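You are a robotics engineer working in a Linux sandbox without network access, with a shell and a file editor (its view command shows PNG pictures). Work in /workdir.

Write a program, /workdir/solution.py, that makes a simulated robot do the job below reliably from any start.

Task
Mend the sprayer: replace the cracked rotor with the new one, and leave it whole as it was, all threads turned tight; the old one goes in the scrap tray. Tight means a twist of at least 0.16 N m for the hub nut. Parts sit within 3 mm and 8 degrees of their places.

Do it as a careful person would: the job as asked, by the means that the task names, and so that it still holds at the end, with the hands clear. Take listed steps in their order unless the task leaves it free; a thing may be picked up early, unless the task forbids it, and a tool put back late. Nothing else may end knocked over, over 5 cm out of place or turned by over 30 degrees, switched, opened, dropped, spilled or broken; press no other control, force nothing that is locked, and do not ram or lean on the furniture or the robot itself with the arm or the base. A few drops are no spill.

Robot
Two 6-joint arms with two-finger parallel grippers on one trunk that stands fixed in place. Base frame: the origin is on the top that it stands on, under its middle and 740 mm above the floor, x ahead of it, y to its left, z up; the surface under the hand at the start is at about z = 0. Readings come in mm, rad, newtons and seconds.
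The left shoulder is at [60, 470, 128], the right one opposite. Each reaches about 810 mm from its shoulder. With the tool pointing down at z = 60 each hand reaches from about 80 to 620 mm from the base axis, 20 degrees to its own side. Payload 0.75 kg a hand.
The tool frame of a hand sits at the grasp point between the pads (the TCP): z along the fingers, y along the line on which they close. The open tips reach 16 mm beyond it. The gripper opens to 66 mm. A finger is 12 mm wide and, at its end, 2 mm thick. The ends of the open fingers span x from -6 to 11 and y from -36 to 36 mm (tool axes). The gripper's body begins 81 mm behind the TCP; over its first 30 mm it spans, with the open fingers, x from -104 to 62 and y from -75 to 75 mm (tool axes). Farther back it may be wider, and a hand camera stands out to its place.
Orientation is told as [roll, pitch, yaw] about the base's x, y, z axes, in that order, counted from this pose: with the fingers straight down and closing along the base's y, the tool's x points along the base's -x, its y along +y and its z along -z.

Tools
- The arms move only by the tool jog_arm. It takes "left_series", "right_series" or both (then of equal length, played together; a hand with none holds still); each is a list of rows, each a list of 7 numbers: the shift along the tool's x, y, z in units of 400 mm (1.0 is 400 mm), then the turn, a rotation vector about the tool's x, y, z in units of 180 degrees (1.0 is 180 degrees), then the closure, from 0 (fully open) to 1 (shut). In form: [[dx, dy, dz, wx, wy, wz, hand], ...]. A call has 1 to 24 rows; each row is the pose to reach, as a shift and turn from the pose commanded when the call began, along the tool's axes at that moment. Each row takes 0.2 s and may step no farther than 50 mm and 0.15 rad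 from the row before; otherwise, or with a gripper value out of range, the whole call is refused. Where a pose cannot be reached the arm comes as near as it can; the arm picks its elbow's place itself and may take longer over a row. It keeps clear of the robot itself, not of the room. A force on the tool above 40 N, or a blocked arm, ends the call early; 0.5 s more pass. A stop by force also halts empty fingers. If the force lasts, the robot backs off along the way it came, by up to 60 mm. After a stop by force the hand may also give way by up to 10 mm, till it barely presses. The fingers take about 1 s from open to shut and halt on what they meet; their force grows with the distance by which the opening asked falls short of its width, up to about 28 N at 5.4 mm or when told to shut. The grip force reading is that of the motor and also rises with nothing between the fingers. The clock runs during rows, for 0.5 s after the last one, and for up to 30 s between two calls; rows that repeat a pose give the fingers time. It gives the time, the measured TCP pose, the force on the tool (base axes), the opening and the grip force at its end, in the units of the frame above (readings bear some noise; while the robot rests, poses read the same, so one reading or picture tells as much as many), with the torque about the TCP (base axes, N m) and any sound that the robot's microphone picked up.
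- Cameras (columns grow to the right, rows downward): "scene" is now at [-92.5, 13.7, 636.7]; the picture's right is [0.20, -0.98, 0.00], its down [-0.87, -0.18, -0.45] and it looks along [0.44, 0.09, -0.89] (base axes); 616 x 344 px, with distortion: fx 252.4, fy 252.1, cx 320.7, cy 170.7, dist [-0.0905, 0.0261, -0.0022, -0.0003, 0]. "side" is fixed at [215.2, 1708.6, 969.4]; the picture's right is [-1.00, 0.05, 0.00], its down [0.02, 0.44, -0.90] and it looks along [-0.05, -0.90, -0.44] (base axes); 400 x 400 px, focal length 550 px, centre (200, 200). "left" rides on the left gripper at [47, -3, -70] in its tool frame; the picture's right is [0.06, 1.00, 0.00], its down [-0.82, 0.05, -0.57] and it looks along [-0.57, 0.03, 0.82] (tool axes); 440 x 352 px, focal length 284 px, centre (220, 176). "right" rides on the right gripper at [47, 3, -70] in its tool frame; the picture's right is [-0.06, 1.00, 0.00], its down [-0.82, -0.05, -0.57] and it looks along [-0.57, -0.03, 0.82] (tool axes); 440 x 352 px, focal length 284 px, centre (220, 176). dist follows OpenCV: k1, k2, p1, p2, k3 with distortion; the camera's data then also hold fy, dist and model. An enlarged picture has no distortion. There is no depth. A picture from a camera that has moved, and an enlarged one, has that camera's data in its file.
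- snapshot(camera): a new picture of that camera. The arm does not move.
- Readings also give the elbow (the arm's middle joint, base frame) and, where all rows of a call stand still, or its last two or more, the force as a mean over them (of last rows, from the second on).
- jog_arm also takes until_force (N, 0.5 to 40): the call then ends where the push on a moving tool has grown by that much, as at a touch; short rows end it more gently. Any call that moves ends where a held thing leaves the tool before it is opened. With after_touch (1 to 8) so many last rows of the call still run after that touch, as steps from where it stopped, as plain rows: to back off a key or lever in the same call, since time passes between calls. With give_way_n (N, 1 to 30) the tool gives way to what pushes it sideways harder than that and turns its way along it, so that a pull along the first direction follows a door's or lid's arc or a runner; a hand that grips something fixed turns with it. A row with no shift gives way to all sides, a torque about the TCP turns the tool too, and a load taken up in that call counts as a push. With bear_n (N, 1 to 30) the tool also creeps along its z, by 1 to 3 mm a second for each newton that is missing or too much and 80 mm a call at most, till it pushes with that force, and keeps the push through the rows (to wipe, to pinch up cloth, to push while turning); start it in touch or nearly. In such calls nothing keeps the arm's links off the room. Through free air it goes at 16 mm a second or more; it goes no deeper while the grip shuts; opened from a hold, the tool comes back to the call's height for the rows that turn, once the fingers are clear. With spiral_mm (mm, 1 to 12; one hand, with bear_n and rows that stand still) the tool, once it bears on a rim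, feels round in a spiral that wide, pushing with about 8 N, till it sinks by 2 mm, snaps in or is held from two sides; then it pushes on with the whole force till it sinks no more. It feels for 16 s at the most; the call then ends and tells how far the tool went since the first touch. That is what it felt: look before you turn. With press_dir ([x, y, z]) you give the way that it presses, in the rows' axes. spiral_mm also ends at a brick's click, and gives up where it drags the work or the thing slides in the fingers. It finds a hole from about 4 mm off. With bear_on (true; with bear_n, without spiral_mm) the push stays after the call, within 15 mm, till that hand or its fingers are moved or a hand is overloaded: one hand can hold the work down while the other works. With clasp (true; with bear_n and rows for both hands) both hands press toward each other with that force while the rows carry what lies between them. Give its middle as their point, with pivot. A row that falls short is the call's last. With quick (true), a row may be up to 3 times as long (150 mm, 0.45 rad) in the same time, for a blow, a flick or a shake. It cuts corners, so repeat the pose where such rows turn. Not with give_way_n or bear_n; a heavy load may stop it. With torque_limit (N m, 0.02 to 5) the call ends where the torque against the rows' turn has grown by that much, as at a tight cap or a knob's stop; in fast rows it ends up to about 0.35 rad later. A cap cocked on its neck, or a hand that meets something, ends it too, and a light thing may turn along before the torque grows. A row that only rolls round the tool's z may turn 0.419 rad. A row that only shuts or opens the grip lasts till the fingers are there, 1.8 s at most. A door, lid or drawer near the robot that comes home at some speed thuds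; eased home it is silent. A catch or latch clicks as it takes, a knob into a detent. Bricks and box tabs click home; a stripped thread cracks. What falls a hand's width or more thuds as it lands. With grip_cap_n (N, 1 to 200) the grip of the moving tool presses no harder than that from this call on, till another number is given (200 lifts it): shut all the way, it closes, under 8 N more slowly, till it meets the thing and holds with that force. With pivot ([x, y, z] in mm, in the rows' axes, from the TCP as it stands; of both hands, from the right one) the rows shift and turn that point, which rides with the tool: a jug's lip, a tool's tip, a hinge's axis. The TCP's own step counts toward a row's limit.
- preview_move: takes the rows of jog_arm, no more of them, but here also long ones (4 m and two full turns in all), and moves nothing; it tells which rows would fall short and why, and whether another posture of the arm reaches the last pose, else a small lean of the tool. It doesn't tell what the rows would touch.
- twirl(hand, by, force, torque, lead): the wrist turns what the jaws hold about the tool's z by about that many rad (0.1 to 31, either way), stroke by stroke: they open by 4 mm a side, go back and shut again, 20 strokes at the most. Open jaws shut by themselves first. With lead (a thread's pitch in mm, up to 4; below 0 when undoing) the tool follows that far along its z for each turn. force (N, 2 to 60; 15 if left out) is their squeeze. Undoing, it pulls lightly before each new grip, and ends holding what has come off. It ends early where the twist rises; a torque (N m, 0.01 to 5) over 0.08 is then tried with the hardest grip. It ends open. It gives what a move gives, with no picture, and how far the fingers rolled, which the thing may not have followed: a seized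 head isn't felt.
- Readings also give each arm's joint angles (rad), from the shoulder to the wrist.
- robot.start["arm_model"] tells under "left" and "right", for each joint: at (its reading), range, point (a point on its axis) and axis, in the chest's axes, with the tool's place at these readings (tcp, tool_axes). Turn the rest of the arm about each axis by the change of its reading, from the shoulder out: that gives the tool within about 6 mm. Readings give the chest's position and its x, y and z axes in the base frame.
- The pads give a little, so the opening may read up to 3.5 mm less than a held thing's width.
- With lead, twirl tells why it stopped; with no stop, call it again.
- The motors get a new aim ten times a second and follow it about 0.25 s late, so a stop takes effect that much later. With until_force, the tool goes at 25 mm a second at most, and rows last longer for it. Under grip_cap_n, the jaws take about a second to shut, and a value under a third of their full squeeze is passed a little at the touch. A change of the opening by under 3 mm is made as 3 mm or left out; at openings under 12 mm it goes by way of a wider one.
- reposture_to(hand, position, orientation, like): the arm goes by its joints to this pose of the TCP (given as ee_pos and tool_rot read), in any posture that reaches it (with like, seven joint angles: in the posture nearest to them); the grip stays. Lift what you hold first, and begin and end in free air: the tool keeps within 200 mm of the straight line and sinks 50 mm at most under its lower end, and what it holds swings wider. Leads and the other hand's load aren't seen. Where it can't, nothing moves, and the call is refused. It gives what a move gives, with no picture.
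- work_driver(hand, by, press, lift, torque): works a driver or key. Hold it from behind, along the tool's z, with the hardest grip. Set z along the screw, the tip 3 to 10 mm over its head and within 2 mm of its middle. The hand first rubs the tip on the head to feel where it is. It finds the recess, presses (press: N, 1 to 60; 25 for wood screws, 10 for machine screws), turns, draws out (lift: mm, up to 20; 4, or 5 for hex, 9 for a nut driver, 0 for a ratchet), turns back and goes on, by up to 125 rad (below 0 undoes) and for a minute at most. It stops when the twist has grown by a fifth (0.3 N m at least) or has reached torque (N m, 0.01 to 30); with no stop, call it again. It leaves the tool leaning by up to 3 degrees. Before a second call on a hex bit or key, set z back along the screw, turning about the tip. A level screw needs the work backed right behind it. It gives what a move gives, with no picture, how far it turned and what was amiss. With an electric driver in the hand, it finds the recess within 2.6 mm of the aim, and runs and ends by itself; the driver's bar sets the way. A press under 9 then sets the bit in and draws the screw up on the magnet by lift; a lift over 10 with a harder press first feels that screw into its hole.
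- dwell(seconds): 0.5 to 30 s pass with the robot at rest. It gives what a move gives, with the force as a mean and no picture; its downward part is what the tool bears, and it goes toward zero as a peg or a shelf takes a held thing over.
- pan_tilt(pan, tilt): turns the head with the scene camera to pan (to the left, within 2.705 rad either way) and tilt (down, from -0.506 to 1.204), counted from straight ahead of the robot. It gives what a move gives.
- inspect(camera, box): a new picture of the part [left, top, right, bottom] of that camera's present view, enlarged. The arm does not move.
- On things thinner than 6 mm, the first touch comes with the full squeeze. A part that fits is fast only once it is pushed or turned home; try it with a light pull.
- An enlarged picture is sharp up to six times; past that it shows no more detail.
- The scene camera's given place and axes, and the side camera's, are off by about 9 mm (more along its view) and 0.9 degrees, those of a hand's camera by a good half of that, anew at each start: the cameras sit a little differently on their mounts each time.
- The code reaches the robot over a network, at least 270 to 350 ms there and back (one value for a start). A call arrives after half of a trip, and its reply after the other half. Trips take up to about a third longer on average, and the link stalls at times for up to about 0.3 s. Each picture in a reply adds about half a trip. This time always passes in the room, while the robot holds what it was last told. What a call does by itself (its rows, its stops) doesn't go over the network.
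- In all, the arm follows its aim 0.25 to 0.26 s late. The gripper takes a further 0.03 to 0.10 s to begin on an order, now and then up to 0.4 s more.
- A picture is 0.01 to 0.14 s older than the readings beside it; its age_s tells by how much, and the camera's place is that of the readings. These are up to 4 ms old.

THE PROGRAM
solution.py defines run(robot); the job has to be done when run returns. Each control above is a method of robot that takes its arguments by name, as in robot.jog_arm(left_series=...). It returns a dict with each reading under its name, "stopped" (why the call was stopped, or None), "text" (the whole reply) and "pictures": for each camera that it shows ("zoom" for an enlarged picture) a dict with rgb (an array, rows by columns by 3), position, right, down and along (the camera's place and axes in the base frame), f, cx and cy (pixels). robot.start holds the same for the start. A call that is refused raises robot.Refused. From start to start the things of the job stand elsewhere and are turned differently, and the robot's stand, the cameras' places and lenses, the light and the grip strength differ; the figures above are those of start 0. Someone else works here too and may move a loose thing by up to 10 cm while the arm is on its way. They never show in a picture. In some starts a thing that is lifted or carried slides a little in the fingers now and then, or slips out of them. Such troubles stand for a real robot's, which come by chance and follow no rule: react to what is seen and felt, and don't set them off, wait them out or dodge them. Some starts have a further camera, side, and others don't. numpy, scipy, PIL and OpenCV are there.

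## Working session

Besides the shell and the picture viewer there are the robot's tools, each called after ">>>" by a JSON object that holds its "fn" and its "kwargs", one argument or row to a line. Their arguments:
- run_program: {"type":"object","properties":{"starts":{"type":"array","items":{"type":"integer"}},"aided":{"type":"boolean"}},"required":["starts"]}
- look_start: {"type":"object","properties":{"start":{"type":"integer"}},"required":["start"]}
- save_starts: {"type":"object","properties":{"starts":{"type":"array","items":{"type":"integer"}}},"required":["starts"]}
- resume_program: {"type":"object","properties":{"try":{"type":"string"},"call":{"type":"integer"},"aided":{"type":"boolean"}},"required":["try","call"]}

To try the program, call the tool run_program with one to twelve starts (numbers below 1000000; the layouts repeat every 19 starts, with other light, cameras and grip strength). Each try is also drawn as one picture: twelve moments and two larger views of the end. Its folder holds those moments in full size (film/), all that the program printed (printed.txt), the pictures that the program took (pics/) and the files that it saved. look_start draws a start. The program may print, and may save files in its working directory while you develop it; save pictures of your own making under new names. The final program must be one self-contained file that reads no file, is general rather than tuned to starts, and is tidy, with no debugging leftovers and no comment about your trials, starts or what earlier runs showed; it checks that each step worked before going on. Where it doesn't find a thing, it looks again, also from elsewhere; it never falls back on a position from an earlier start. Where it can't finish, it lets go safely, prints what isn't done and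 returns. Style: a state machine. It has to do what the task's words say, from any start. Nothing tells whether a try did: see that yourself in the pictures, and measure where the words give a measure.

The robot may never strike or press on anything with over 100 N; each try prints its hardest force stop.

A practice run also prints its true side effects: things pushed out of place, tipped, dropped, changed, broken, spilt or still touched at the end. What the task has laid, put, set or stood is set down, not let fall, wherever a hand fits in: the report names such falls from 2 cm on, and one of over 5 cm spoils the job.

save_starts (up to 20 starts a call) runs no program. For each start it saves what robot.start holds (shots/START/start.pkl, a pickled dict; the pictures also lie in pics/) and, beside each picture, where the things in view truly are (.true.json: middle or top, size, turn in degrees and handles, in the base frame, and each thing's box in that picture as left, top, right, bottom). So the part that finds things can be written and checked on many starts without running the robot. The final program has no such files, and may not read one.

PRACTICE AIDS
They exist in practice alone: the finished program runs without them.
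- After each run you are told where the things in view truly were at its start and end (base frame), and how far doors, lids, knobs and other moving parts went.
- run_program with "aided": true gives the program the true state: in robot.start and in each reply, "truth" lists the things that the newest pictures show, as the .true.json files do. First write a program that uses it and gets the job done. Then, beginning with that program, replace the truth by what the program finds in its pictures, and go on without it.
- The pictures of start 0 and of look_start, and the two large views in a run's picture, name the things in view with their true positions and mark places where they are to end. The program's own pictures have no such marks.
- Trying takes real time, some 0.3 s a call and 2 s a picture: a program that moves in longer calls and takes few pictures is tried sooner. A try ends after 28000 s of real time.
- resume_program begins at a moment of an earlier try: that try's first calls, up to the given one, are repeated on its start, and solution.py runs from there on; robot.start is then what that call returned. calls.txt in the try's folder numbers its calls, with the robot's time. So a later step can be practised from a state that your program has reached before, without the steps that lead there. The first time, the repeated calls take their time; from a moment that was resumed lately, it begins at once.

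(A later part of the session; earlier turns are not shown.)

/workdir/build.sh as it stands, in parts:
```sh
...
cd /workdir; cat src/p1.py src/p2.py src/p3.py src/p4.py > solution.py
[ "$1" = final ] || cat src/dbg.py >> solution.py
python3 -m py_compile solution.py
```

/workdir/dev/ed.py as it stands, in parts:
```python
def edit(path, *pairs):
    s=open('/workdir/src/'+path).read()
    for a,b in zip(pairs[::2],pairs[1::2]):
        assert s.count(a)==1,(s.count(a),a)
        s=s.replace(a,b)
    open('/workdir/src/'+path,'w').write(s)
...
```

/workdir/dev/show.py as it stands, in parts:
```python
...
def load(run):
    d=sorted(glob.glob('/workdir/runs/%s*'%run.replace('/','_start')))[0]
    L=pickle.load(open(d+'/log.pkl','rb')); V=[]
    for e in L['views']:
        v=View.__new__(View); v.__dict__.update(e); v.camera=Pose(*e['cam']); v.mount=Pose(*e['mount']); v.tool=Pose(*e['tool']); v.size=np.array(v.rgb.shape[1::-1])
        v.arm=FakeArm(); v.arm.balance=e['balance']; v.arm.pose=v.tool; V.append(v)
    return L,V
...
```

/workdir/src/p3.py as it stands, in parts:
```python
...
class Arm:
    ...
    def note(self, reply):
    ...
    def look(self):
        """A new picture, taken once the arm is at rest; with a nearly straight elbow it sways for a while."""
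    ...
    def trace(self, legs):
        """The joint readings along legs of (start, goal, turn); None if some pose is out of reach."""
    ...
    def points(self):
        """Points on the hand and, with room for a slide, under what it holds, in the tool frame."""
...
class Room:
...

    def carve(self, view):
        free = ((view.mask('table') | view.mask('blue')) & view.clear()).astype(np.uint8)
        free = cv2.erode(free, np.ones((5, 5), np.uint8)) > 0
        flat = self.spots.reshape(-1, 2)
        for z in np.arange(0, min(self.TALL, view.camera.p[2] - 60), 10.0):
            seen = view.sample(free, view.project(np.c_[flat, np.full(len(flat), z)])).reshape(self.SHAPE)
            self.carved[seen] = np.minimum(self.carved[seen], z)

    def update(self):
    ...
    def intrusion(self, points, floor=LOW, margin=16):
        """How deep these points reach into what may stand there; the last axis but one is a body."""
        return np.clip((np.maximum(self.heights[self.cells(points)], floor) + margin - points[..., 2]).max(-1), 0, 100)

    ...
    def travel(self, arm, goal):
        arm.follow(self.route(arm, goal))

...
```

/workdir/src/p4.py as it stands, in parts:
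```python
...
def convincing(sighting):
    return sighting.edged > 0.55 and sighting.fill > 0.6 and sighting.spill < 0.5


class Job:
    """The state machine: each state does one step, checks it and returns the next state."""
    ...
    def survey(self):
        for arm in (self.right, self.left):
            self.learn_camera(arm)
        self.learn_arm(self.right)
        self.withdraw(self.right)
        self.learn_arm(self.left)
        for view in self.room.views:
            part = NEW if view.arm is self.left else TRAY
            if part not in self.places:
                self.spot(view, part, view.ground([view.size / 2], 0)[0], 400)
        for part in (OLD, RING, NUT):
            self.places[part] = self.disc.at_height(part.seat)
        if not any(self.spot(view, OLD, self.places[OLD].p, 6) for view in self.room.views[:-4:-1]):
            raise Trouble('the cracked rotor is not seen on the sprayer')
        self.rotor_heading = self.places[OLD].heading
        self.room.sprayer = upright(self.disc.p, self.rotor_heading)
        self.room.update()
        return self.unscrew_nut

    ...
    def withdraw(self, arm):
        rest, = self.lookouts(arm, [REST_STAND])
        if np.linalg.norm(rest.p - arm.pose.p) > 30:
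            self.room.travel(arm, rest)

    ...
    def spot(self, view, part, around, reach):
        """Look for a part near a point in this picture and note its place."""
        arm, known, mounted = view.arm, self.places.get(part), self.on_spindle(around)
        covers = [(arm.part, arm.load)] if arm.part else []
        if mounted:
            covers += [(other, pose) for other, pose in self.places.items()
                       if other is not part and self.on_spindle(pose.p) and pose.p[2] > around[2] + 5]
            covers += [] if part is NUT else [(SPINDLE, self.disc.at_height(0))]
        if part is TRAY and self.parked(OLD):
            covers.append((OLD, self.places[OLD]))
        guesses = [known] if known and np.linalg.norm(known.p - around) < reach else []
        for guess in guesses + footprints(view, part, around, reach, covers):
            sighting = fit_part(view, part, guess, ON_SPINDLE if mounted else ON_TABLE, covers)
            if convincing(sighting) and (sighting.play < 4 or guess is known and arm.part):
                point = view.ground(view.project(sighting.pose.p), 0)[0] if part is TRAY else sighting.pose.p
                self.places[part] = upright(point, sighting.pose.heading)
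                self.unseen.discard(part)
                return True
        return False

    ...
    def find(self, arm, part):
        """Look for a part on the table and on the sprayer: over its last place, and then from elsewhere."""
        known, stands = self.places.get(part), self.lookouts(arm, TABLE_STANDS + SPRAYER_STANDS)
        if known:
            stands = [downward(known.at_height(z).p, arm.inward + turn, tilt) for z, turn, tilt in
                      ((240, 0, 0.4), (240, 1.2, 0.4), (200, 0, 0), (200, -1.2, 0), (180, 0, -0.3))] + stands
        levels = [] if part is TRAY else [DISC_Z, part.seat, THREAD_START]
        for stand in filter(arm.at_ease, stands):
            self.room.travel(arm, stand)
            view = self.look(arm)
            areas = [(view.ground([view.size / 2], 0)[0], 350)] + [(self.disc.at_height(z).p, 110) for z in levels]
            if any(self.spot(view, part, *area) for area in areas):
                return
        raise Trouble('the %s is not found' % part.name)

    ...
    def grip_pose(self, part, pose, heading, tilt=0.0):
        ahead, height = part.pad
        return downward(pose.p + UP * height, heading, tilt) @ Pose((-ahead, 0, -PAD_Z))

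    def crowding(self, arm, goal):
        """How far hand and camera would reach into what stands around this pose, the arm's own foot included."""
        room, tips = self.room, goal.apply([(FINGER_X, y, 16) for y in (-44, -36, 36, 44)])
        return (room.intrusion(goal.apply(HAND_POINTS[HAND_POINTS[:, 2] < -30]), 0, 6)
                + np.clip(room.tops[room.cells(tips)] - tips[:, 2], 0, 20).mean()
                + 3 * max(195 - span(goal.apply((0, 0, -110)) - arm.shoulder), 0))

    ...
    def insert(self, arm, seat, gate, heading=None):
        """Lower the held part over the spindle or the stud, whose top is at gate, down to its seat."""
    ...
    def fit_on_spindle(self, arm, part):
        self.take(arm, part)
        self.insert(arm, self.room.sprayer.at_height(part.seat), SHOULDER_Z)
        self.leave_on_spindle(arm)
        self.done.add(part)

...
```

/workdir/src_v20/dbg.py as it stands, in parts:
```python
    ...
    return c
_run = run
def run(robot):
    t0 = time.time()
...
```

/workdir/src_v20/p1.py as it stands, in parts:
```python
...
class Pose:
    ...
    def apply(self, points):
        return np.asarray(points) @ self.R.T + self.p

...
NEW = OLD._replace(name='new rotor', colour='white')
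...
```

```bash
cd /workdir && python3 dev/show.py 023/81 48 49 58 ; cat > dev/fitq.py <<'E'
"""fitq.py RUNNOS : quality of true and false fits of parts not in hand"""
import sys,re,glob,pickle,numpy as np,collections
S=collections.defaultdict(list)
for r in sys.argv[1:]:
  for d in sorted(glob.glob('/workdir/runs/%s_*'%r)):
    try: L=pickle.load(open(d+'/log.pkl','rb'))
    except Exception: continue
    for l in open(d+'/trace.txt'):
        m=re.match(r'\s+fit v(\d+) (.*?) \[(.*?)\] h(\S+) t.*edged (\S+) fill (\S+) spill (\S+) play (\S+) (hold)?.*TRUE \[(.*?)\] y(\S+)',l)
        if not m: continue
        v=L['views'][int(m[1])]; p=np.array(m[3].split(),float); t=np.array(m[10].split(','),float); q=[float(m[i]) for i in (5,6,7,8)]
        good=np.hypot(*(p-t)[:2])<30
        kind='hand' if m[9] else 'far' if v['tool'][0][2]-p[2]>150 else 'near'
        S[m[2],kind,good].append(q+[d[14:],m[1],v['where']])
for k in sorted(S):
    a=np.array([x[:4] for x in S[k]])
    if k[2]: print(k,len(a),'edged',np.percentile(a[:,0],[0,2,10,50]).round(2),'fill',np.percentile(a[:,1],[0,2,10]).round(2),'spill',np.percentile(a[:,2],[90,98,100]).round(2),'play',np.percentile(a[:,3],[50,90,98]).round(1))
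    else: print(k,len(a),[x[:6] for x in sorted(S[k],key=lambda x:-x[0]) if x[1]>0.6 and x[2]<0.5][:7])
E
python3 dev/fitq.py 018 019 020 022 023
```

```text
('cracked rotor', 'far', np.False_) 5 [[0.36, 0.72, 0.27, 1.4, '020_start53', '40'], [0.31, 0.75, 0.47, 1.1, '020_start53', '40'], [0.31, 0.75, 0.47, 1.1, '020_start53', '40'], [0.27, 0.76, 0.4, 1.0, '020_start53', '40'], [0.23, 0.73, 0.34, 1.6, '020_start53', '40']]
('cracked rotor', 'far', np.True_) 1 edged [0.97 0.97 0.97 0.97] fill [0.99 0.99 0.99] spill [0. 0. 0.] play [0.8 0.8 0.8]
('cracked rotor', 'hand', np.True_) 192 edged [0.63 0.64 0.69 0.88] fill [0.85 0.86 0.87] spill [0.05 0.08 0.12] play [0.1 0.3 0.3]
('cracked rotor', 'near', np.True_) 246 edged [0.63 0.71 0.77 0.88] fill [0.84 0.87 0.9 ] spill [0.02 0.03 0.04] play [0.3 0.5 0.6]
('hub nut', 'hand', np.True_) 286 edged [0.74 0.77 0.82 0.9 ] fill [0.86 0.91 0.94] spill [0.2  0.25 0.3 ] play [0.2 0.2 0.2]
('hub nut', 'near', np.True_) 675 edged [0.54 0.6  0.8  0.89] fill [0.65 0.86 0.91] spill [0.2  0.32 0.43] play [0.1 0.2 0.3]
('new rotor', 'far', np.False_) 67 [[0.67, 0.97, 0.04, 8.1, '023_start81', '57'], [0.64, 0.97, 0.03, 2.9, '023_start81', '48'], [0.64, 0.96, 0.08, 3.3, '023_start81', '54'], [0.61, 0.96, 0.08, 3.4, '023_start81', '4'], [0.61, 0.97, 0.06, 3.0, '023_start81', '51'], [0.6, 0.95, 0.2, 7.9, '023_start81', '57'], [0.59, 0.97, 0.04, 4.2, '023_start81', '57']]
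('new rotor', 'far', np.True_) 38 edged [0.71 0.72 0.83 0.97] fill [0.93 0.94 0.95] spill [0.01 0.1  0.14] play [0.9 1.4 1.7]
('new rotor', 'hand', np.True_) 368 edged [0.05 0.07 0.09 0.3 ] fill [0.4  0.53 0.69] spill [0.72 0.81 0.86] play [0.3 0.7 1. ]
('new rotor', 'near', np.False_) 29 [[0.4, 0.75, 0.4, 0.8, '023_start81', '52'], [0.39, 0.77, 0.41, 1.1, '023_start81', '49'], [0.39, 0.8, 0.43, 0.8, '023_start81', '55'], [0.35, 0.83, 0.45, 1.6, '023_start81', '44'], [0.29, 0.72, 0.42, 1.2, '023_start81', '52'], [0.28, 0.71, 0.43, 0.9, '023_start81', '49'], [0.25, 0.61, 0.26, 2.5, '023_start81', '46']]
('new rotor', 'near', np.True_) 172 edged [0.19 0.38 0.9  0.96] fill [0.58 0.82 0.93] spill [0.25 0.37 0.57] play [0.2 0.5 0.6]
('scrap tray', 'far', np.True_) 139 edged [0.57 0.71 0.79 0.9 ] fill [0.88 0.95 0.98] spill [0.21 0.25 0.25] play [0.6 0.7 0.9]
('scrap tray', 'near', np.False_) 1 []
('scrap tray', 'near', np.True_) 67 edged [0.42 0.58 0.7  0.87] fill [0.44 0.96 0.99] spill [0.3  0.39 0.48] play [ 0.5  4.9 87.9]
('thrust ring', 'far', np.False_) 2 []
('thrust ring', 'far', np.True_) 2 edged [0.9 0.9 0.9 0.9] fill [0.82 0.82 0.82] spill [0.03 0.03 0.03] play [0.6 0.6 0.6]
('thrust ring', 'hand', np.True_) 267 edged [0.53 0.62 0.69 0.79] fill [0.64 0.77 0.87] spill [0.03 0.15 0.17] play [0.2 0.2 0.2]
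('thrust ring', 'near', np.False_) 3 []
('thrust ring', 'near', np.True_) 277 edged [0.15 0.79 0.83 0.89] fill [0.38 0.87 0.89] spill [0.03 0.04 0.34] play [0.2 0.2 0.3]
```

View /workdir/v/a.png

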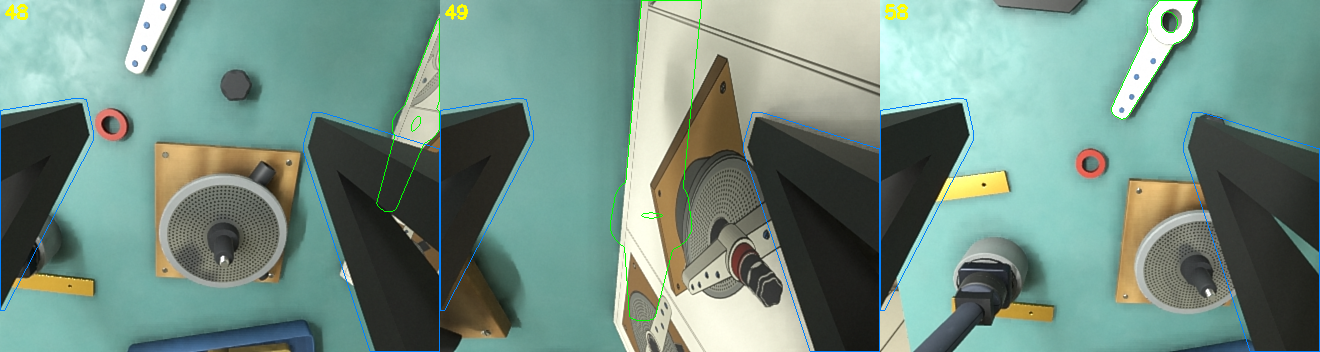

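```bash
cd /workdir && cat > dev/moved.py <<'E'
"""moved.py RUNNOS : things on the table that moved between two pictures"""
import sys,glob,pickle,numpy as np
for r in sys.argv[1:]:
  for d in sorted(glob.glob('/workdir/runs/%s_*'%r)):
    try: L=pickle.load(open(d+'/log.pkl','rb'))
    except Exception: continue
    last={}
    for v in L['views']:
        for t in v['truth'] or []:
            c=np.array(t['centre']) if 'centre' in t else None
            if c is None: continue
            if t['name'] in last:
                a,i=last[t['name']]
                if abs(a[2]-c[2])<2 and np.hypot(*(a-c)[:2])>4 and (c[2]<20 or t['name']=='leaflet'): print(d[14:],t['name'],a,c,'v%d-%d'%(i,v['id']),v['where'][:60])
            last[t['name']]=(c,v['id'])
E
python3 dev/moved.py 016 017 018 019 020 022 023
```

```text
016_start12 new rotor [237. 333.  11.] [295. 344.  11.] v41-42 fit_new_rotor>fit_on_spindle>take>approach
017_start21 hub nut [347. 279.  14.] [303. 304.  14.] v60-61 start_nut>take>approach
017_start21 hub nut [303. 304.  14.] [293. 309.  14.] v61-62 start_nut>take>approach
017_start26 new rotor [180. 338.  11.] [184. 309.  11.] v44-45 fit_new_rotor>fit_on_spindle>take>approach
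017_start30 thrust ring [288. 452.   6.] [366. 481.   6.] v51-52 fit_ring>fit_on_spindle>take>approach
017_start33 thrust ring [369. 235.   6.] [429. 303.   6.] v51-52 fit_ring>fit_on_spindle>take>approach
022_start47 thrust ring [234. 161.   6.] [287. 236.   6.] v58-59 fit_ring>fit_on_spindle>take>grasp>approach
022_start60 new rotor [271. 228.  11.] [216. 250.  11.] v44-45 fit_new_rotor>fit_on_spindle>take>grasp>approach
022_start68 thrust ring [279. 452.   6.] [311. 502.   6.] v53-54 fit_ring>fit_on_spindle>take>grasp>approach
023_start65 scrap tray [ 512. -235.   18.] [ 513. -241.   18.] v41-42 scrap_old_rotor>set_down
023_start81 leaflet [599. 161. 133.] [616. 155. 133.] v39-44 fit_new_rotor>fit_on_spindle>take>grasp>approach
023_start81 leaflet [616. 155. 133.] [628. 153. 133.] v48-49 fit_new_rotor>fit_on_spindle>take>grasp>approach
023_start81 leaflet [628. 153. 133.] [641. 149. 133.] v51-52 fit_new_rotor>fit_on_spindle>take>grasp>approach
023_start81 leaflet [641. 149. 133.] [652. 147. 133.] v54-55 fit_new_rotor>fit_on_spindle>take>grasp>approach
023_start88 thrust ring [220. 242.   6.] [261. 307.   6.] v53-54 fit_ring>fit_on_spindle>take>grasp>approach
```

```bash
cd /workdir && python3 - <<'E'
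import sys; sys.path.insert(0,'dev'); from ed import *
edit('p4.py',
'''            if convincing(sighting) and (sighting.play < 4 or guess is known and arm.part):
''','''            # Paper is white too, so the new rotor on the table has to show more of its outline.
            outlined = mounted or part is not NEW or sighting.edged > 0.7
            if convincing(sighting) and outlined and (sighting.play < 2.2 or guess is known and arm.part):
''',
'''        for stand in filter(arm.at_ease, stands):
            self.room.travel(arm, stand)
            view = self.look(arm)
''','''        for stand in filter(arm.at_ease, stands):
            if self.room.intrusion(stand.apply(arm.points())) > 8:
                continue
            self.room.travel(arm, stand)
            view = self.look(arm)
            self.room.learn(view)
''',
'''        self.withdraw(self.right)
        self.fit_on_spindle(self.left, NEW)
''','''        self.withdraw(self.right)
        if not self.left.part:
            self.find(self.left, NEW)
        self.fit_on_spindle(self.left, NEW)
''')
edit('p3.py',
'''    def carve(self, view):
''','''    def learn(self, view):
        self.carve(view)
        self.update()

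    def carve(self, view):
''')
s=open('src/dbg.py').read()
s=s.replace("_run = run\n","""_cg = Job.choose_grip
def choose_grip(self, arm, part):
    h, t = _cg(self, arm, part); g = self.grip_pose(part, self.places[part], h, t)
    note('      grip %s h%.0f tilt %.1f crowding %.0f' % (part.name, np.degrees(h), t, self.crowding(arm, g))); return h, t
Job.choose_grip = choose_grip
_run = run
""")
open('src/dbg.py','w').write(s)
E
./build.sh
```

```text
(no output)
```

>>> {"fn": "run_program", "kwargs": {
  "starts": [76,78,81,88,90,91,92,94,95,97,99,100],
  "aided": true
}}

```text
start 76: the program ran to its end; ended at 659 s after 382 calls; force stops 0; side effects: none; picture: runs/024_start76/film.png
truly, at the start (base frame, mm): new rotor middle [204.0, 319.0, 11.0], turned 64.0 degrees; thrust ring middle [198.0, 50.0, 103.0], turned -90.0 degrees; hub nut middle [198.0, 50.0, 123.0], turned -90.0 degrees; cracked rotor middle [198.0, 50.0, 86.0], turned -90.0 degrees; leaflet middle [430.0, 59.0, 133.0], turned -90.0 degrees; scrap tray middle [185.0, -268.0, 18.0], turned -11.0 degrees
truly, at the end (base frame, mm): new rotor middle [197.0, 50.0, 86.0], turned 90.0 degrees; thrust ring middle [198.0, 50.0, 103.0], turned -75.0 degrees; hub nut middle [198.0, 50.0, 123.0], turned 41.0 degrees; cracked rotor middle [177.0, -267.0, 15.0], turned -12.0 degrees; wash scrap tray top [185.0, -268.0, 4.0], turned -11.0 degrees; scrap tray middle [185.0, -268.0, 18.0], turned -11.0 degrees; leaflet middle [430.0, 59.0, 133.0], turned -90.0 degrees
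The hub nut is on its seat, tightened to a reading of 0.54 N m.
The sprayer is mended.

start 78: the program ran to its end; ended at 612 s after 347 calls; force stops 0; side effects: none; picture: runs/024_start78/film.png
truly, at the start (base frame, mm): new rotor middle [131.0, 286.0, 11.0], turned -11.0 degrees; thrust ring middle [198.0, 50.0, 103.0], turned -90.0 degrees; hub nut middle [198.0, 50.0, 123.0], turned -90.0 degrees; cracked rotor middle [198.0, 50.0, 86.0], turned -90.0 degrees; wash scrap tray top [189.0, -195.0, 4.0], turned -15.0 degrees; leaflet middle [495.0, -53.0, 133.0], turned -88.0 degrees; scrap tray middle [189.0, -195.0, 18.0], turned -15.0 degrees
truly, at the end (base frame, mm): new rotor middle [197.0, 50.0, 86.0], turned -90.0 degrees; thrust ring middle [198.0, 51.0, 103.0], turned -90.0 degrees; hub nut middle [198.0, 50.0, 123.0], turned -109.0 degrees; cracked rotor middle [181.0, -196.0, 15.0], turned -16.0 degrees; wash scrap tray top [189.0, -195.0, 4.0], turned -15.0 degrees; scrap tray middle [189.0, -195.0, 18.0], turned -15.0 degrees
The hub nut is on its seat, tightened to a reading of 0.55 N m.
The sprayer is mended.

start 81: the program ran to its end; ended at 859 s after 508 calls; force stops 0; side effects: none; picture: runs/024_start81/film.png
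truly, at the start (base frame, mm): new rotor middle [225.0, 367.0, 11.0], turned 66.0 degrees; thrust ring middle [298.0, 50.0, 103.0], turned -90.0 degrees; hub nut middle [298.0, 50.0, 123.0], turned -90.0 degrees; cracked rotor middle [298.0, 50.0, 86.0], turned -90.0 degrees; wash scrap tray top [318.0, -241.0, 4.0], turned 14.0 degrees; scrap tray middle [318.0, -241.0, 18.0], turned 14.0 degrees; leaflet middle [599.0, 161.0, 133.0], turned -93.0 degrees; long chime bar middle [8.0, -90.0, 3.0], turned -95.0 degrees
truly, at the end (base frame, mm): new rotor middle [298.0, 51.0, 86.0], turned 90.0 degrees; thrust ring middle [298.0, 50.0, 103.0], turned -89.0 degrees; hub nut middle [298.0, 50.0, 123.0], turned 127.0 degrees; cracked rotor middle [315.0, -241.0, 15.0], turned -166.0 degrees; wash scrap tray top [318.0, -241.0, 4.0], turned 14.0 degrees; scrap tray middle [318.0, -241.0, 18.0], turned 14.0 degrees
scrap_old_rotor: the cracked rotor slipped out of the right hand
scrap_old_rotor: the cracked rotor slipped out of the right hand
The hub nut is on its seat, tightened to a reading of 0.49 N m.
The sprayer is mended.

start 88: the program ran to its end; ended at 713 s after 415 calls; force stops 0; side effects: none; picture: runs/024_start88/film.png
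truly, at the start (base frame, mm): new rotor middle [237.0, 333.0, 11.0], turned -157.0 degrees; thrust ring middle [148.0, 50.0, 103.0], turned -90.0 degrees; hub nut middle [148.0, 50.0, 123.0], turned -90.0 degrees; cracked rotor middle [148.0, 50.0, 86.0], turned -90.0 degrees; wash scrap tray top [126.0, -237.0, 4.0], turned 10.0 degrees; leaflet middle [436.0, -37.0, 133.0], turned -88.0 degrees; scrap tray middle [126.0, -237.0, 18.0], turned 10.0 degrees
truly, at the end (base frame, mm): new rotor middle [147.0, 49.0, 86.0], turned -91.0 degrees; thrust ring middle [148.0, 49.0, 103.0], turned -90.0 degrees; hub nut middle [148.0, 50.0, 123.0], turned -58.0 degrees; cracked rotor middle [127.0, -238.0, 15.0], turned -170.0 degrees; wash scrap tray top [126.0, -237.0, 4.0], turned 10.0 degrees; scrap tray middle [126.0, -237.0, 18.0], turned 10.0 degrees; leaflet middle [436.0, -37.0, 133.0], turned -88.0 degrees
The hub nut is on its seat, tightened to a reading of 0.51 N m.
The sprayer is mended.

start 90: the program ran to its end; ended at 667 s after 387 calls; force stops 0; side effects: none; picture: runs/024_start90/film.png
truly, at the start (base frame, mm): new rotor middle [249.0, 336.0, 11.0], turned 103.0 degrees; thrust ring middle [298.0, 50.0, 103.0], turned -90.0 degrees; hub nut middle [298.0, 50.0, 123.0], turned -90.0 degrees; cracked rotor middle [298.0, 50.0, 86.0], turned -90.0 degrees; wash scrap tray top [313.0, -238.0, 4.0], turned -6.0 degrees; scrap tray middle [313.0, -238.0, 18.0], turned -6.0 degrees; leaflet middle [622.0, 38.0, 133.0], turned -89.0 degrees; long chime bar middle [8.0, -90.0, 3.0], turned -95.0 degrees
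truly, at the end (base frame, mm): new rotor middle [298.0, 50.0, 86.0], turned 90.0 degrees; thrust ring middle [298.0, 49.0, 103.0], turned -90.0 degrees; hub nut middle [298.0, 50.0, 123.0], turned -174.0 degrees; cracked rotor middle [320.0, -240.0, 15.0], turned -6.0 degrees; wash scrap tray top [313.0, -238.0, 4.0], turned -6.0 degrees; scrap tray middle [313.0, -238.0, 18.0], turned -6.0 degrees
The hub nut is on its seat, tightened to a reading of 0.44 N m.
The sprayer is mended.

start 91: the program ran to its end; ended at 637 s after 377 calls; force stops 0; side effects: none; picture: runs/024_start91/film.png
truly, at the start (base frame, mm): new rotor middle [294.0, 335.0, 11.0], turned 102.0 degrees; thrust ring middle [298.0, 50.0, 103.0], turned -90.0 degrees; hub nut middle [298.0, 50.0, 123.0], turned -90.0 degrees; cracked rotor middle [298.0, 50.0, 86.0], turned -90.0 degrees; scrap tray middle [219.0, -228.0, 18.0], turned 15.0 degrees; leaflet middle [557.0, 55.0, 133.0], turned -103.0 degrees; long chime bar middle [8.0, -90.0, 3.0], turned -95.0 degrees
truly, at the end (base frame, mm): new rotor middle [299.0, 50.0, 86.0], turned 90.0 degrees; thrust ring middle [299.0, 50.0, 103.0], turned -90.0 degrees; hub nut middle [298.0, 50.0, 123.0], turned -57.0 degrees; cracked rotor middle [217.0, -227.0, 15.0], turned -165.0 degrees; wash scrap tray top [219.0, -228.0, 4.0], turned 15.0 degrees; scrap tray middle [219.0, -228.0, 18.0], turned 15.0 degrees
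The hub nut is on its seat, tightened to a reading of 0.47 N m.
The sprayer is mended.

start 92: the program ran to its end; ended at 635 s after 379 calls; force stops 0; side effects: none; picture: runs/024_start92/film.png
truly, at the start (base frame, mm): new rotor middle [88.0, 242.0, 11.0], turned 25.0 degrees; thrust ring middle [198.0, 50.0, 103.0], turned -90.0 degrees; hub nut middle [198.0, 50.0, 123.0], turned -90.0 degrees; cracked rotor middle [198.0, 50.0, 86.0], turned -90.0 degrees; wash scrap tray top [83.0, -260.0, 4.0], turned -20.0 degrees; leaflet middle [481.0, 93.0, 133.0], turned -92.0 degrees; scrap tray middle [83.0, -260.0, 18.0], turned -20.0 degrees
truly, at the end (base frame, mm): new rotor middle [197.0, 49.0, 86.0], turned 90.0 degrees; thrust ring middle [198.0, 51.0, 103.0], turned -134.0 degrees; hub nut middle [198.0, 50.0, 123.0], turned -60.0 degrees; cracked rotor middle [78.0, -260.0, 15.0], turned -21.0 degrees; wash scrap tray top [83.0, -260.0, 4.0], turned -20.0 degrees; scrap tray middle [83.0, -260.0, 18.0], turned -20.0 degrees; leaflet middle [481.0, 93.0, 133.0], turned -92.0 degrees
The hub nut is on its seat, tightened to a reading of 0.53 N m.
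The sprayer is mended.

start 94: the program ran to its end; ended at 714 s after 425 calls; force stops 0; side effects: none; picture: runs/024_start94/film.png
truly, at the start (base frame, mm): new rotor middle [35.0, 282.0, 11.0], turned -16.0 degrees; thrust ring middle [198.0, 50.0, 103.0], turned -90.0 degrees; hub nut middle [198.0, 50.0, 123.0], turned -90.0 degrees; cracked rotor middle [198.0, 50.0, 86.0], turned -90.0 degrees; wash scrap tray top [179.0, -273.0, 4.0], turned 0.0 degrees; leaflet middle [455.0, 46.0, 133.0], turned -74.0 degrees; scrap tray middle [179.0, -273.0, 18.0], turned 0.0 degrees
truly, at the end (base frame, mm): new rotor middle [198.0, 49.0, 86.0], turned -91.0 degrees; thrust ring middle [198.0, 49.0, 103.0], turned -90.0 degrees; hub nut middle [198.0, 50.0, 123.0], turned 121.0 degrees; cracked rotor middle [180.0, -274.0, 15.0], turned -180.0 degrees; wash scrap tray top [179.0, -273.0, 4.0], turned 0.0 degrees; scrap tray middle [179.0, -273.0, 18.0], turned 0.0 degrees; leaflet middle [455.0, 46.0, 133.0], turned -74.0 degrees
The hub nut is on its seat, tightened to a reading of 0.52 N m.
The sprayer is mended.

start 95: the program ran to its end; ended at 637 s after 381 calls; force stops 0; side effects: none; picture: runs/024_start95/film.png
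truly, at the start (base frame, mm): new rotor middle [204.0, 319.0, 11.0], turned 64.0 degrees; hub nut middle [198.0, 50.0, 123.0], turned -90.0 degrees; cracked rotor middle [198.0, 50.0, 86.0], turned -90.0 degrees; leaflet middle [430.0, 59.0, 133.0], turned -90.0 degrees; scrap tray middle [185.0, -268.0, 18.0], turned -11.0 degrees
truly, at the end (base frame, mm): new rotor middle [198.0, 50.0, 86.0], turned 90.0 degrees; thrust ring middle [197.0, 50.0, 103.0], turned -104.0 degrees; hub nut middle [198.0, 50.0, 123.0], turned -51.0 degrees; cracked rotor middle [178.0, -269.0, 15.0], turned -11.0 degrees; wash scrap tray top [185.0, -268.0, 4.0], turned -11.0 degrees; scrap tray middle [185.0, -268.0, 18.0], turned -11.0 degrees; leaflet middle [430.0, 59.0, 133.0], turned -90.0 degrees
The hub nut is on its seat, tightened to a reading of 0.53 N m.
The sprayer is mended.

start 97: the program ran to its end; ended at 615 s after 351 calls; force stops 0; side effects: none; picture: runs/024_start97/film.png
truly, at the start (base frame, mm): new rotor middle [131.0, 286.0, 11.0], turned -11.0 degrees; thrust ring middle [198.0, 50.0, 103.0], turned -90.0 degrees; hub nut middle [198.0, 50.0, 123.0], turned -90.0 degrees; cracked rotor middle [198.0, 50.0, 86.0], turned -90.0 degrees; wash scrap tray top [189.0, -195.0, 4.0], turned -15.0 degrees; leaflet middle [495.0, -53.0, 133.0], turned -88.0 degrees; scrap tray middle [189.0, -195.0, 18.0], turned -15.0 degrees
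truly, at the end (base frame, mm): new rotor middle [198.0, 51.0, 86.0], turned -90.0 degrees; thrust ring middle [198.0, 51.0, 103.0], turned -90.0 degrees; hub nut middle [198.0, 50.0, 123.0], turned -60.0 degrees; cracked rotor middle [182.0, -193.0, 15.0], turned -15.0 degrees; wash scrap tray top [189.0, -195.0, 4.0], turned -15.0 degrees; scrap tray middle [189.0, -195.0, 18.0], turned -15.0 degrees
The hub nut is on its seat, tightened to a reading of 0.59 N m.
The sprayer is mended.

start 99: the program ran to its end; ended at 725 s after 417 calls; force stops 0; side effects: none; picture: runs/024_start99/film.png
truly, at the start (base frame, mm): new rotor middle [68.0, 253.0, 11.0], turned 53.0 degrees; hub nut middle [198.0, 50.0, 123.0], turned -90.0 degrees; cracked rotor middle [198.0, 50.0, 86.0], turned -90.0 degrees; wash scrap tray top [119.0, -221.0, 4.0], turned 1.0 degrees; leaflet middle [509.0, 124.0, 133.0], turned -94.0 degrees; scrap tray middle [119.0, -221.0, 18.0], turned 1.0 degrees
truly, at the end (base frame, mm): new rotor middle [198.0, 51.0, 86.0], turned 90.0 degrees; thrust ring middle [198.0, 50.0, 103.0], turned -90.0 degrees; hub nut middle [198.0, 50.0, 123.0], turned 69.0 degrees; cracked rotor middle [124.0, -223.0, 15.0], turned -179.0 degrees; wash scrap tray top [119.0, -221.0, 4.0], turned 1.0 degrees; scrap tray middle [119.0, -221.0, 18.0], turned 1.0 degrees; leaflet middle [509.0, 124.0, 133.0], turned -94.0 degrees
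scrap_old_rotor: the cracked rotor slipped out of the right hand
The hub nut is on its seat, tightened to a reading of 0.49 N m.
The sprayer is mended.

start 100: the program ran to its end; ended at 665 s after 375 calls; force stops 0; side effects: none; picture: runs/024_start100/film.png
truly, at the start (base frame, mm): new rotor middle [225.0, 367.0, 11.0], turned 66.0 degrees; thrust ring middle [298.0, 50.0, 103.0], turned -90.0 degrees; hub nut middle [298.0, 50.0, 123.0], turned -90.0 degrees; cracked rotor middle [298.0, 50.0, 86.0], turned -90.0 degrees; wash scrap tray top [318.0, -241.0, 4.0], turned 14.0 degrees; scrap tray middle [318.0, -241.0, 18.0], turned 14.0 degrees; leaflet middle [599.0, 161.0, 133.0], turned -93.0 degrees; long chime bar middle [8.0, -90.0, 3.0], turned -95.0 degrees
truly, at the end (base frame, mm): new rotor middle [299.0, 50.0, 86.0], turned 90.0 degrees; thrust ring middle [298.0, 51.0, 103.0], turned -90.0 degrees; hub nut middle [298.0, 50.0, 123.0], turned -58.0 degrees; cracked rotor middle [313.0, -242.0, 15.0], turned -166.0 degrees; wash scrap tray top [318.0, -241.0, 4.0], turned 14.0 degrees; scrap tray middle [318.0, -241.0, 18.0], turned 14.0 degrees
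The hub nut is on its seat, tightened to a reading of 0.45 N m.
The sprayer is mended.
```

```bash
cd /workdir && ls && wc -l src/*.py && cat build.sh && cat src/p1.py
```

```text
__pycache__
build.sh
dev
pics
runs
shots
solution.py
src
src_v17
src_v20
start0
v
   65 src/dbg.py
  196 src/p1.py
  340 src/p2.py
  348 src/p3.py
  671 src/p4.py
 1620 total
#!/bin/bash
cd /workdir; cat src/p1.py src/p2.py src/p3.py src/p4.py > solution.py
[ "$1" = final ] || cat src/dbg.py >> solution.py
python3 -m py_compile solution.py
"""Mend the sprayer: take off nut, ring and cracked rotor, fit the new rotor, ring and nut.

Lengths are in mm, angles in rad. All seeing is done with the hand cameras. The dotted filter disc
of the sprayer serves as a calibration target, so every pose is held in a work frame in which that
disc lies level at the place where it was first seen.
"""
import itertools
from collections import Counter, namedtuple

import cv2
import numpy as np
from scipy.ndimage import distance_transform_edt, map_coordinates, maximum_filter
from scipy.optimize import least_squares
from scipy.spatial import cKDTree
from scipy.spatial.transform import Rotation

# ---------------------------------------------------------------- geometry

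UP = np.array([0.0, 0.0, 1.0])
FLIP = np.diag([-1.0, 1.0, -1.0])
TURN = 2 * np.pi


def rotation(vector):
    return Rotation.from_rotvec(vector).as_matrix()


def rotvec(matrix):
    return Rotation.from_matrix(matrix).as_rotvec()


def frame(*axes):
    """The rotation matrix that has these three axes."""
    return Rotation.from_matrix(np.array(axes).T).as_matrix()


def wrap(angle, period=TURN):
    return (angle + period / 2) % period - period / 2


def span(vector):
    """The horizontal length of a vector."""
    return np.hypot(vector[0], vector[1])


class Pose:
    def __init__(self, p=(0, 0, 0), R=np.eye(3)):
        self.p, self.R = np.array(p, float), R

    def __matmul__(self, other):
        return Pose(self.apply(other.p), self.R @ other.R)

    def inv(self):
        return Pose(-self.p @ self.R, self.R.T)

    def apply(self, points):
        return np.asarray(points) @ self.R.T + self.p

    def shifted(self, shift):
        return Pose(self.p + shift, self.R)

    def at_height(self, z):
        return Pose((self.p[0], self.p[1], z), self.R)

    def turned(self, vector, pivot=None):
        pivot = self.p if pivot is None else pivot
        turn = rotation(vector)
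        return Pose(pivot + turn @ (self.p - pivot), turn @ self.R)

    @property
    def heading(self):
        return np.arctan2(-self.R[0, 1], self.R[1, 1])

    @property
    def lean(self):
        return np.arccos(np.clip(self.R[2, 2], -1, 1))


def upright(p, heading):
    return Pose(p, rotation(UP * heading))


def downward(p, heading, tilt=0.0):
    """A tool pose with the fingers down; the camera looks toward the heading."""
    return Pose(p, rotation(UP * heading) @ FLIP @ rotation((0, tilt, 0)))


def line(start, goal, turn, step=25.0, step_turn=0.12):
    """Positions and rotations from start to goal, turning by so much about the vertical."""
    rest = rotvec(rotation(-UP * turn) @ goal.R @ start.R.T)
    count = max(np.linalg.norm(goal.p - start.p) / step, (abs(turn) + np.linalg.norm(rest)) / step_turn, 1)
    share = np.linspace(0, 1, int(np.ceil(count)) + 1)[1:, None]
    return start.p + share * (goal.p - start.p), rotation(share * UP * turn) @ rotation(share * rest) @ start.R


# ---------------------------------------------------------------- the things of the job

DISC_Z, DOT_PITCH, DOT_RINGS = 60.5, 4.8, range(4, 16)
SHOULDER_Z, STUD_TOP, THREAD_START, THREAD_PITCH = 109.0, 122.0, 118.6, 1.5
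TRAY_FLOOR = 4.0

# A shape is a stack of level sections; each gives the signed distance from its edge.
ROTOR_LEVELS = np.array([0, 1.8, 4.5, 7, 10, 13, 15.4, 18.5, 22])
RING_LEVELS = np.linspace(0, 11, 5)
NUT_LEVELS = np.array([0, 4.5, 9, 13.5, 13.9, 16.8, 19.7, 22.6, 25.5, 28])
TRAY_LEVELS = np.linspace(0, 35, 4)
SPINDLE_LEVELS = np.array([97, 103, 109, 113, 118, 122])
BORE = 12.65


def rounded_corner(a, b, radius):
    a, b = a + radius, b + radius
    return np.hypot(np.maximum(a, 0), np.maximum(b, 0)) + np.minimum(np.maximum(a, b), 0) - radius


def rotor_sections(x, y):
    r = np.hypot(x, y)
    blade = rounded_corner(abs(x) - 130.5, abs(y) - (19.0 - 0.056 * abs(x)), 9.0)
    blade = np.where((ROTOR_LEVELS > 1) & (ROTOR_LEVELS < 16), blade, np.inf)
    return np.maximum(np.minimum(blade, r - 26.1), BORE - r)


def ring_sections(x, y):
    r = np.hypot(x, y)
    return np.maximum(r - 21.0, BORE - r)


def nut_sections(x, y):
    radius = np.select([NUT_LEVELS < 13.7, NUT_LEVELS < 27], [18.83, 18.19], 15.5)
    lobes = np.select([NUT_LEVELS < 13.7, NUT_LEVELS < 27], [0.0, 1.35], 1.07)
    return np.hypot(x, y) - radius - lobes * np.cos(6 * np.arctan2(y, x))


def spindle_sections(x, y):
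    return np.hypot(x, y) - np.where(SPINDLE_LEVELS <= SHOULDER_Z, 12.0, 4.0)


def tray_sections(x, y):
    return rounded_corner(abs(x) - 165.0, abs(y) - 60.0, 6.0)


# half: half length and width; period: the turn after which it looks the same (0: round);
# pad: its axis along the tool's x and the height of the pads on it; width: the opening that holds it;
# seat: the height of its underside in the sprayer.
Part = namedtuple('Part', 'name colour levels sections half period pad width seat')
NUT = Part('hub nut', 'dark', tuple(NUT_LEVELS), nut_sections, (20, 20), TURN / 6, (0.0, 16.0), 37.5, 109.0)
RING = Part('thrust ring', 'red', tuple(RING_LEVELS), ring_sections, (21, 21), 0.0, (3.0, 12.5), 41.0, 97.0)
OLD = Part('cracked rotor', 'yellow', tuple(ROTOR_LEVELS), rotor_sections, (131, 26), np.pi, (3.0, 13.0), 51.0, 75.0)
NEW = OLD._replace(name='new rotor', colour='white')
TRAY = Part('scrap tray', 'blue', tuple(TRAY_LEVELS), tray_sections, (165, 60), np.pi, None, None, None)
SPINDLE = Part('spindle', 'dark', tuple(SPINDLE_LEVELS), spindle_sections, (12, 12), 0.0, None, None, 0.0)


def is_long(part):
    return part.period == np.pi


def spine(part):
    """Points along the middle of a part's underside."""
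    return np.linspace(-1, 1, 9)[:, None] * (part.half[0] - part.half[1], 0, 0)


# ---------------------------------------------------------------- the hand

CAMERA = np.array([47.0, 0.0, -70.0])
FINGER_X, PAD_Z = 3.7, 8.0


def finger_edges(opening, length=None):
    """Three edges of each finger that the camera sees against the background, with the finger's side."""
    edges = []
    for side in (-1, 1):
        near = np.array([FINGER_X + 5.08, side * opening / 2, 16.0])
        far, outer = near - (10.16, 0, 0), near + (0, side * 1.38, 0)
        edges += [(near, far, side),
                  (far, far + np.array([-0.343, side * 0.094, -1]) * (length or 40) * (1.5 if length else 1), side),
                  (outer + np.array([0.2, side * 0.454, -1]) * (length or 25), outer, side)]
    return edges


def hand_points():
    """Points on the underside of fingers, camera, body and wrist, in the tool frame."""
    boxes = [(-3, 8, 35, 16), (-12, 13, 47, -10), (-21, 18, 58, -35), (-29, 23, 70, -60),
             (25, 75, 25, -48), (-104, 62, 75, -81), (-104, 85, 80, -130), (-60, 60, 60, -200)]
    return np.array([(x, y, z) for x0, x1, half, z in boxes
                     for x in np.linspace(x0, x1, 2 + (x1 - x0) // 35)
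                     for y in np.linspace(-half, half, 3 + half // 30)])


HAND_POINTS = hand_points()


class Trouble(Exception):
    """A step did not work; it may be tried again."""
```

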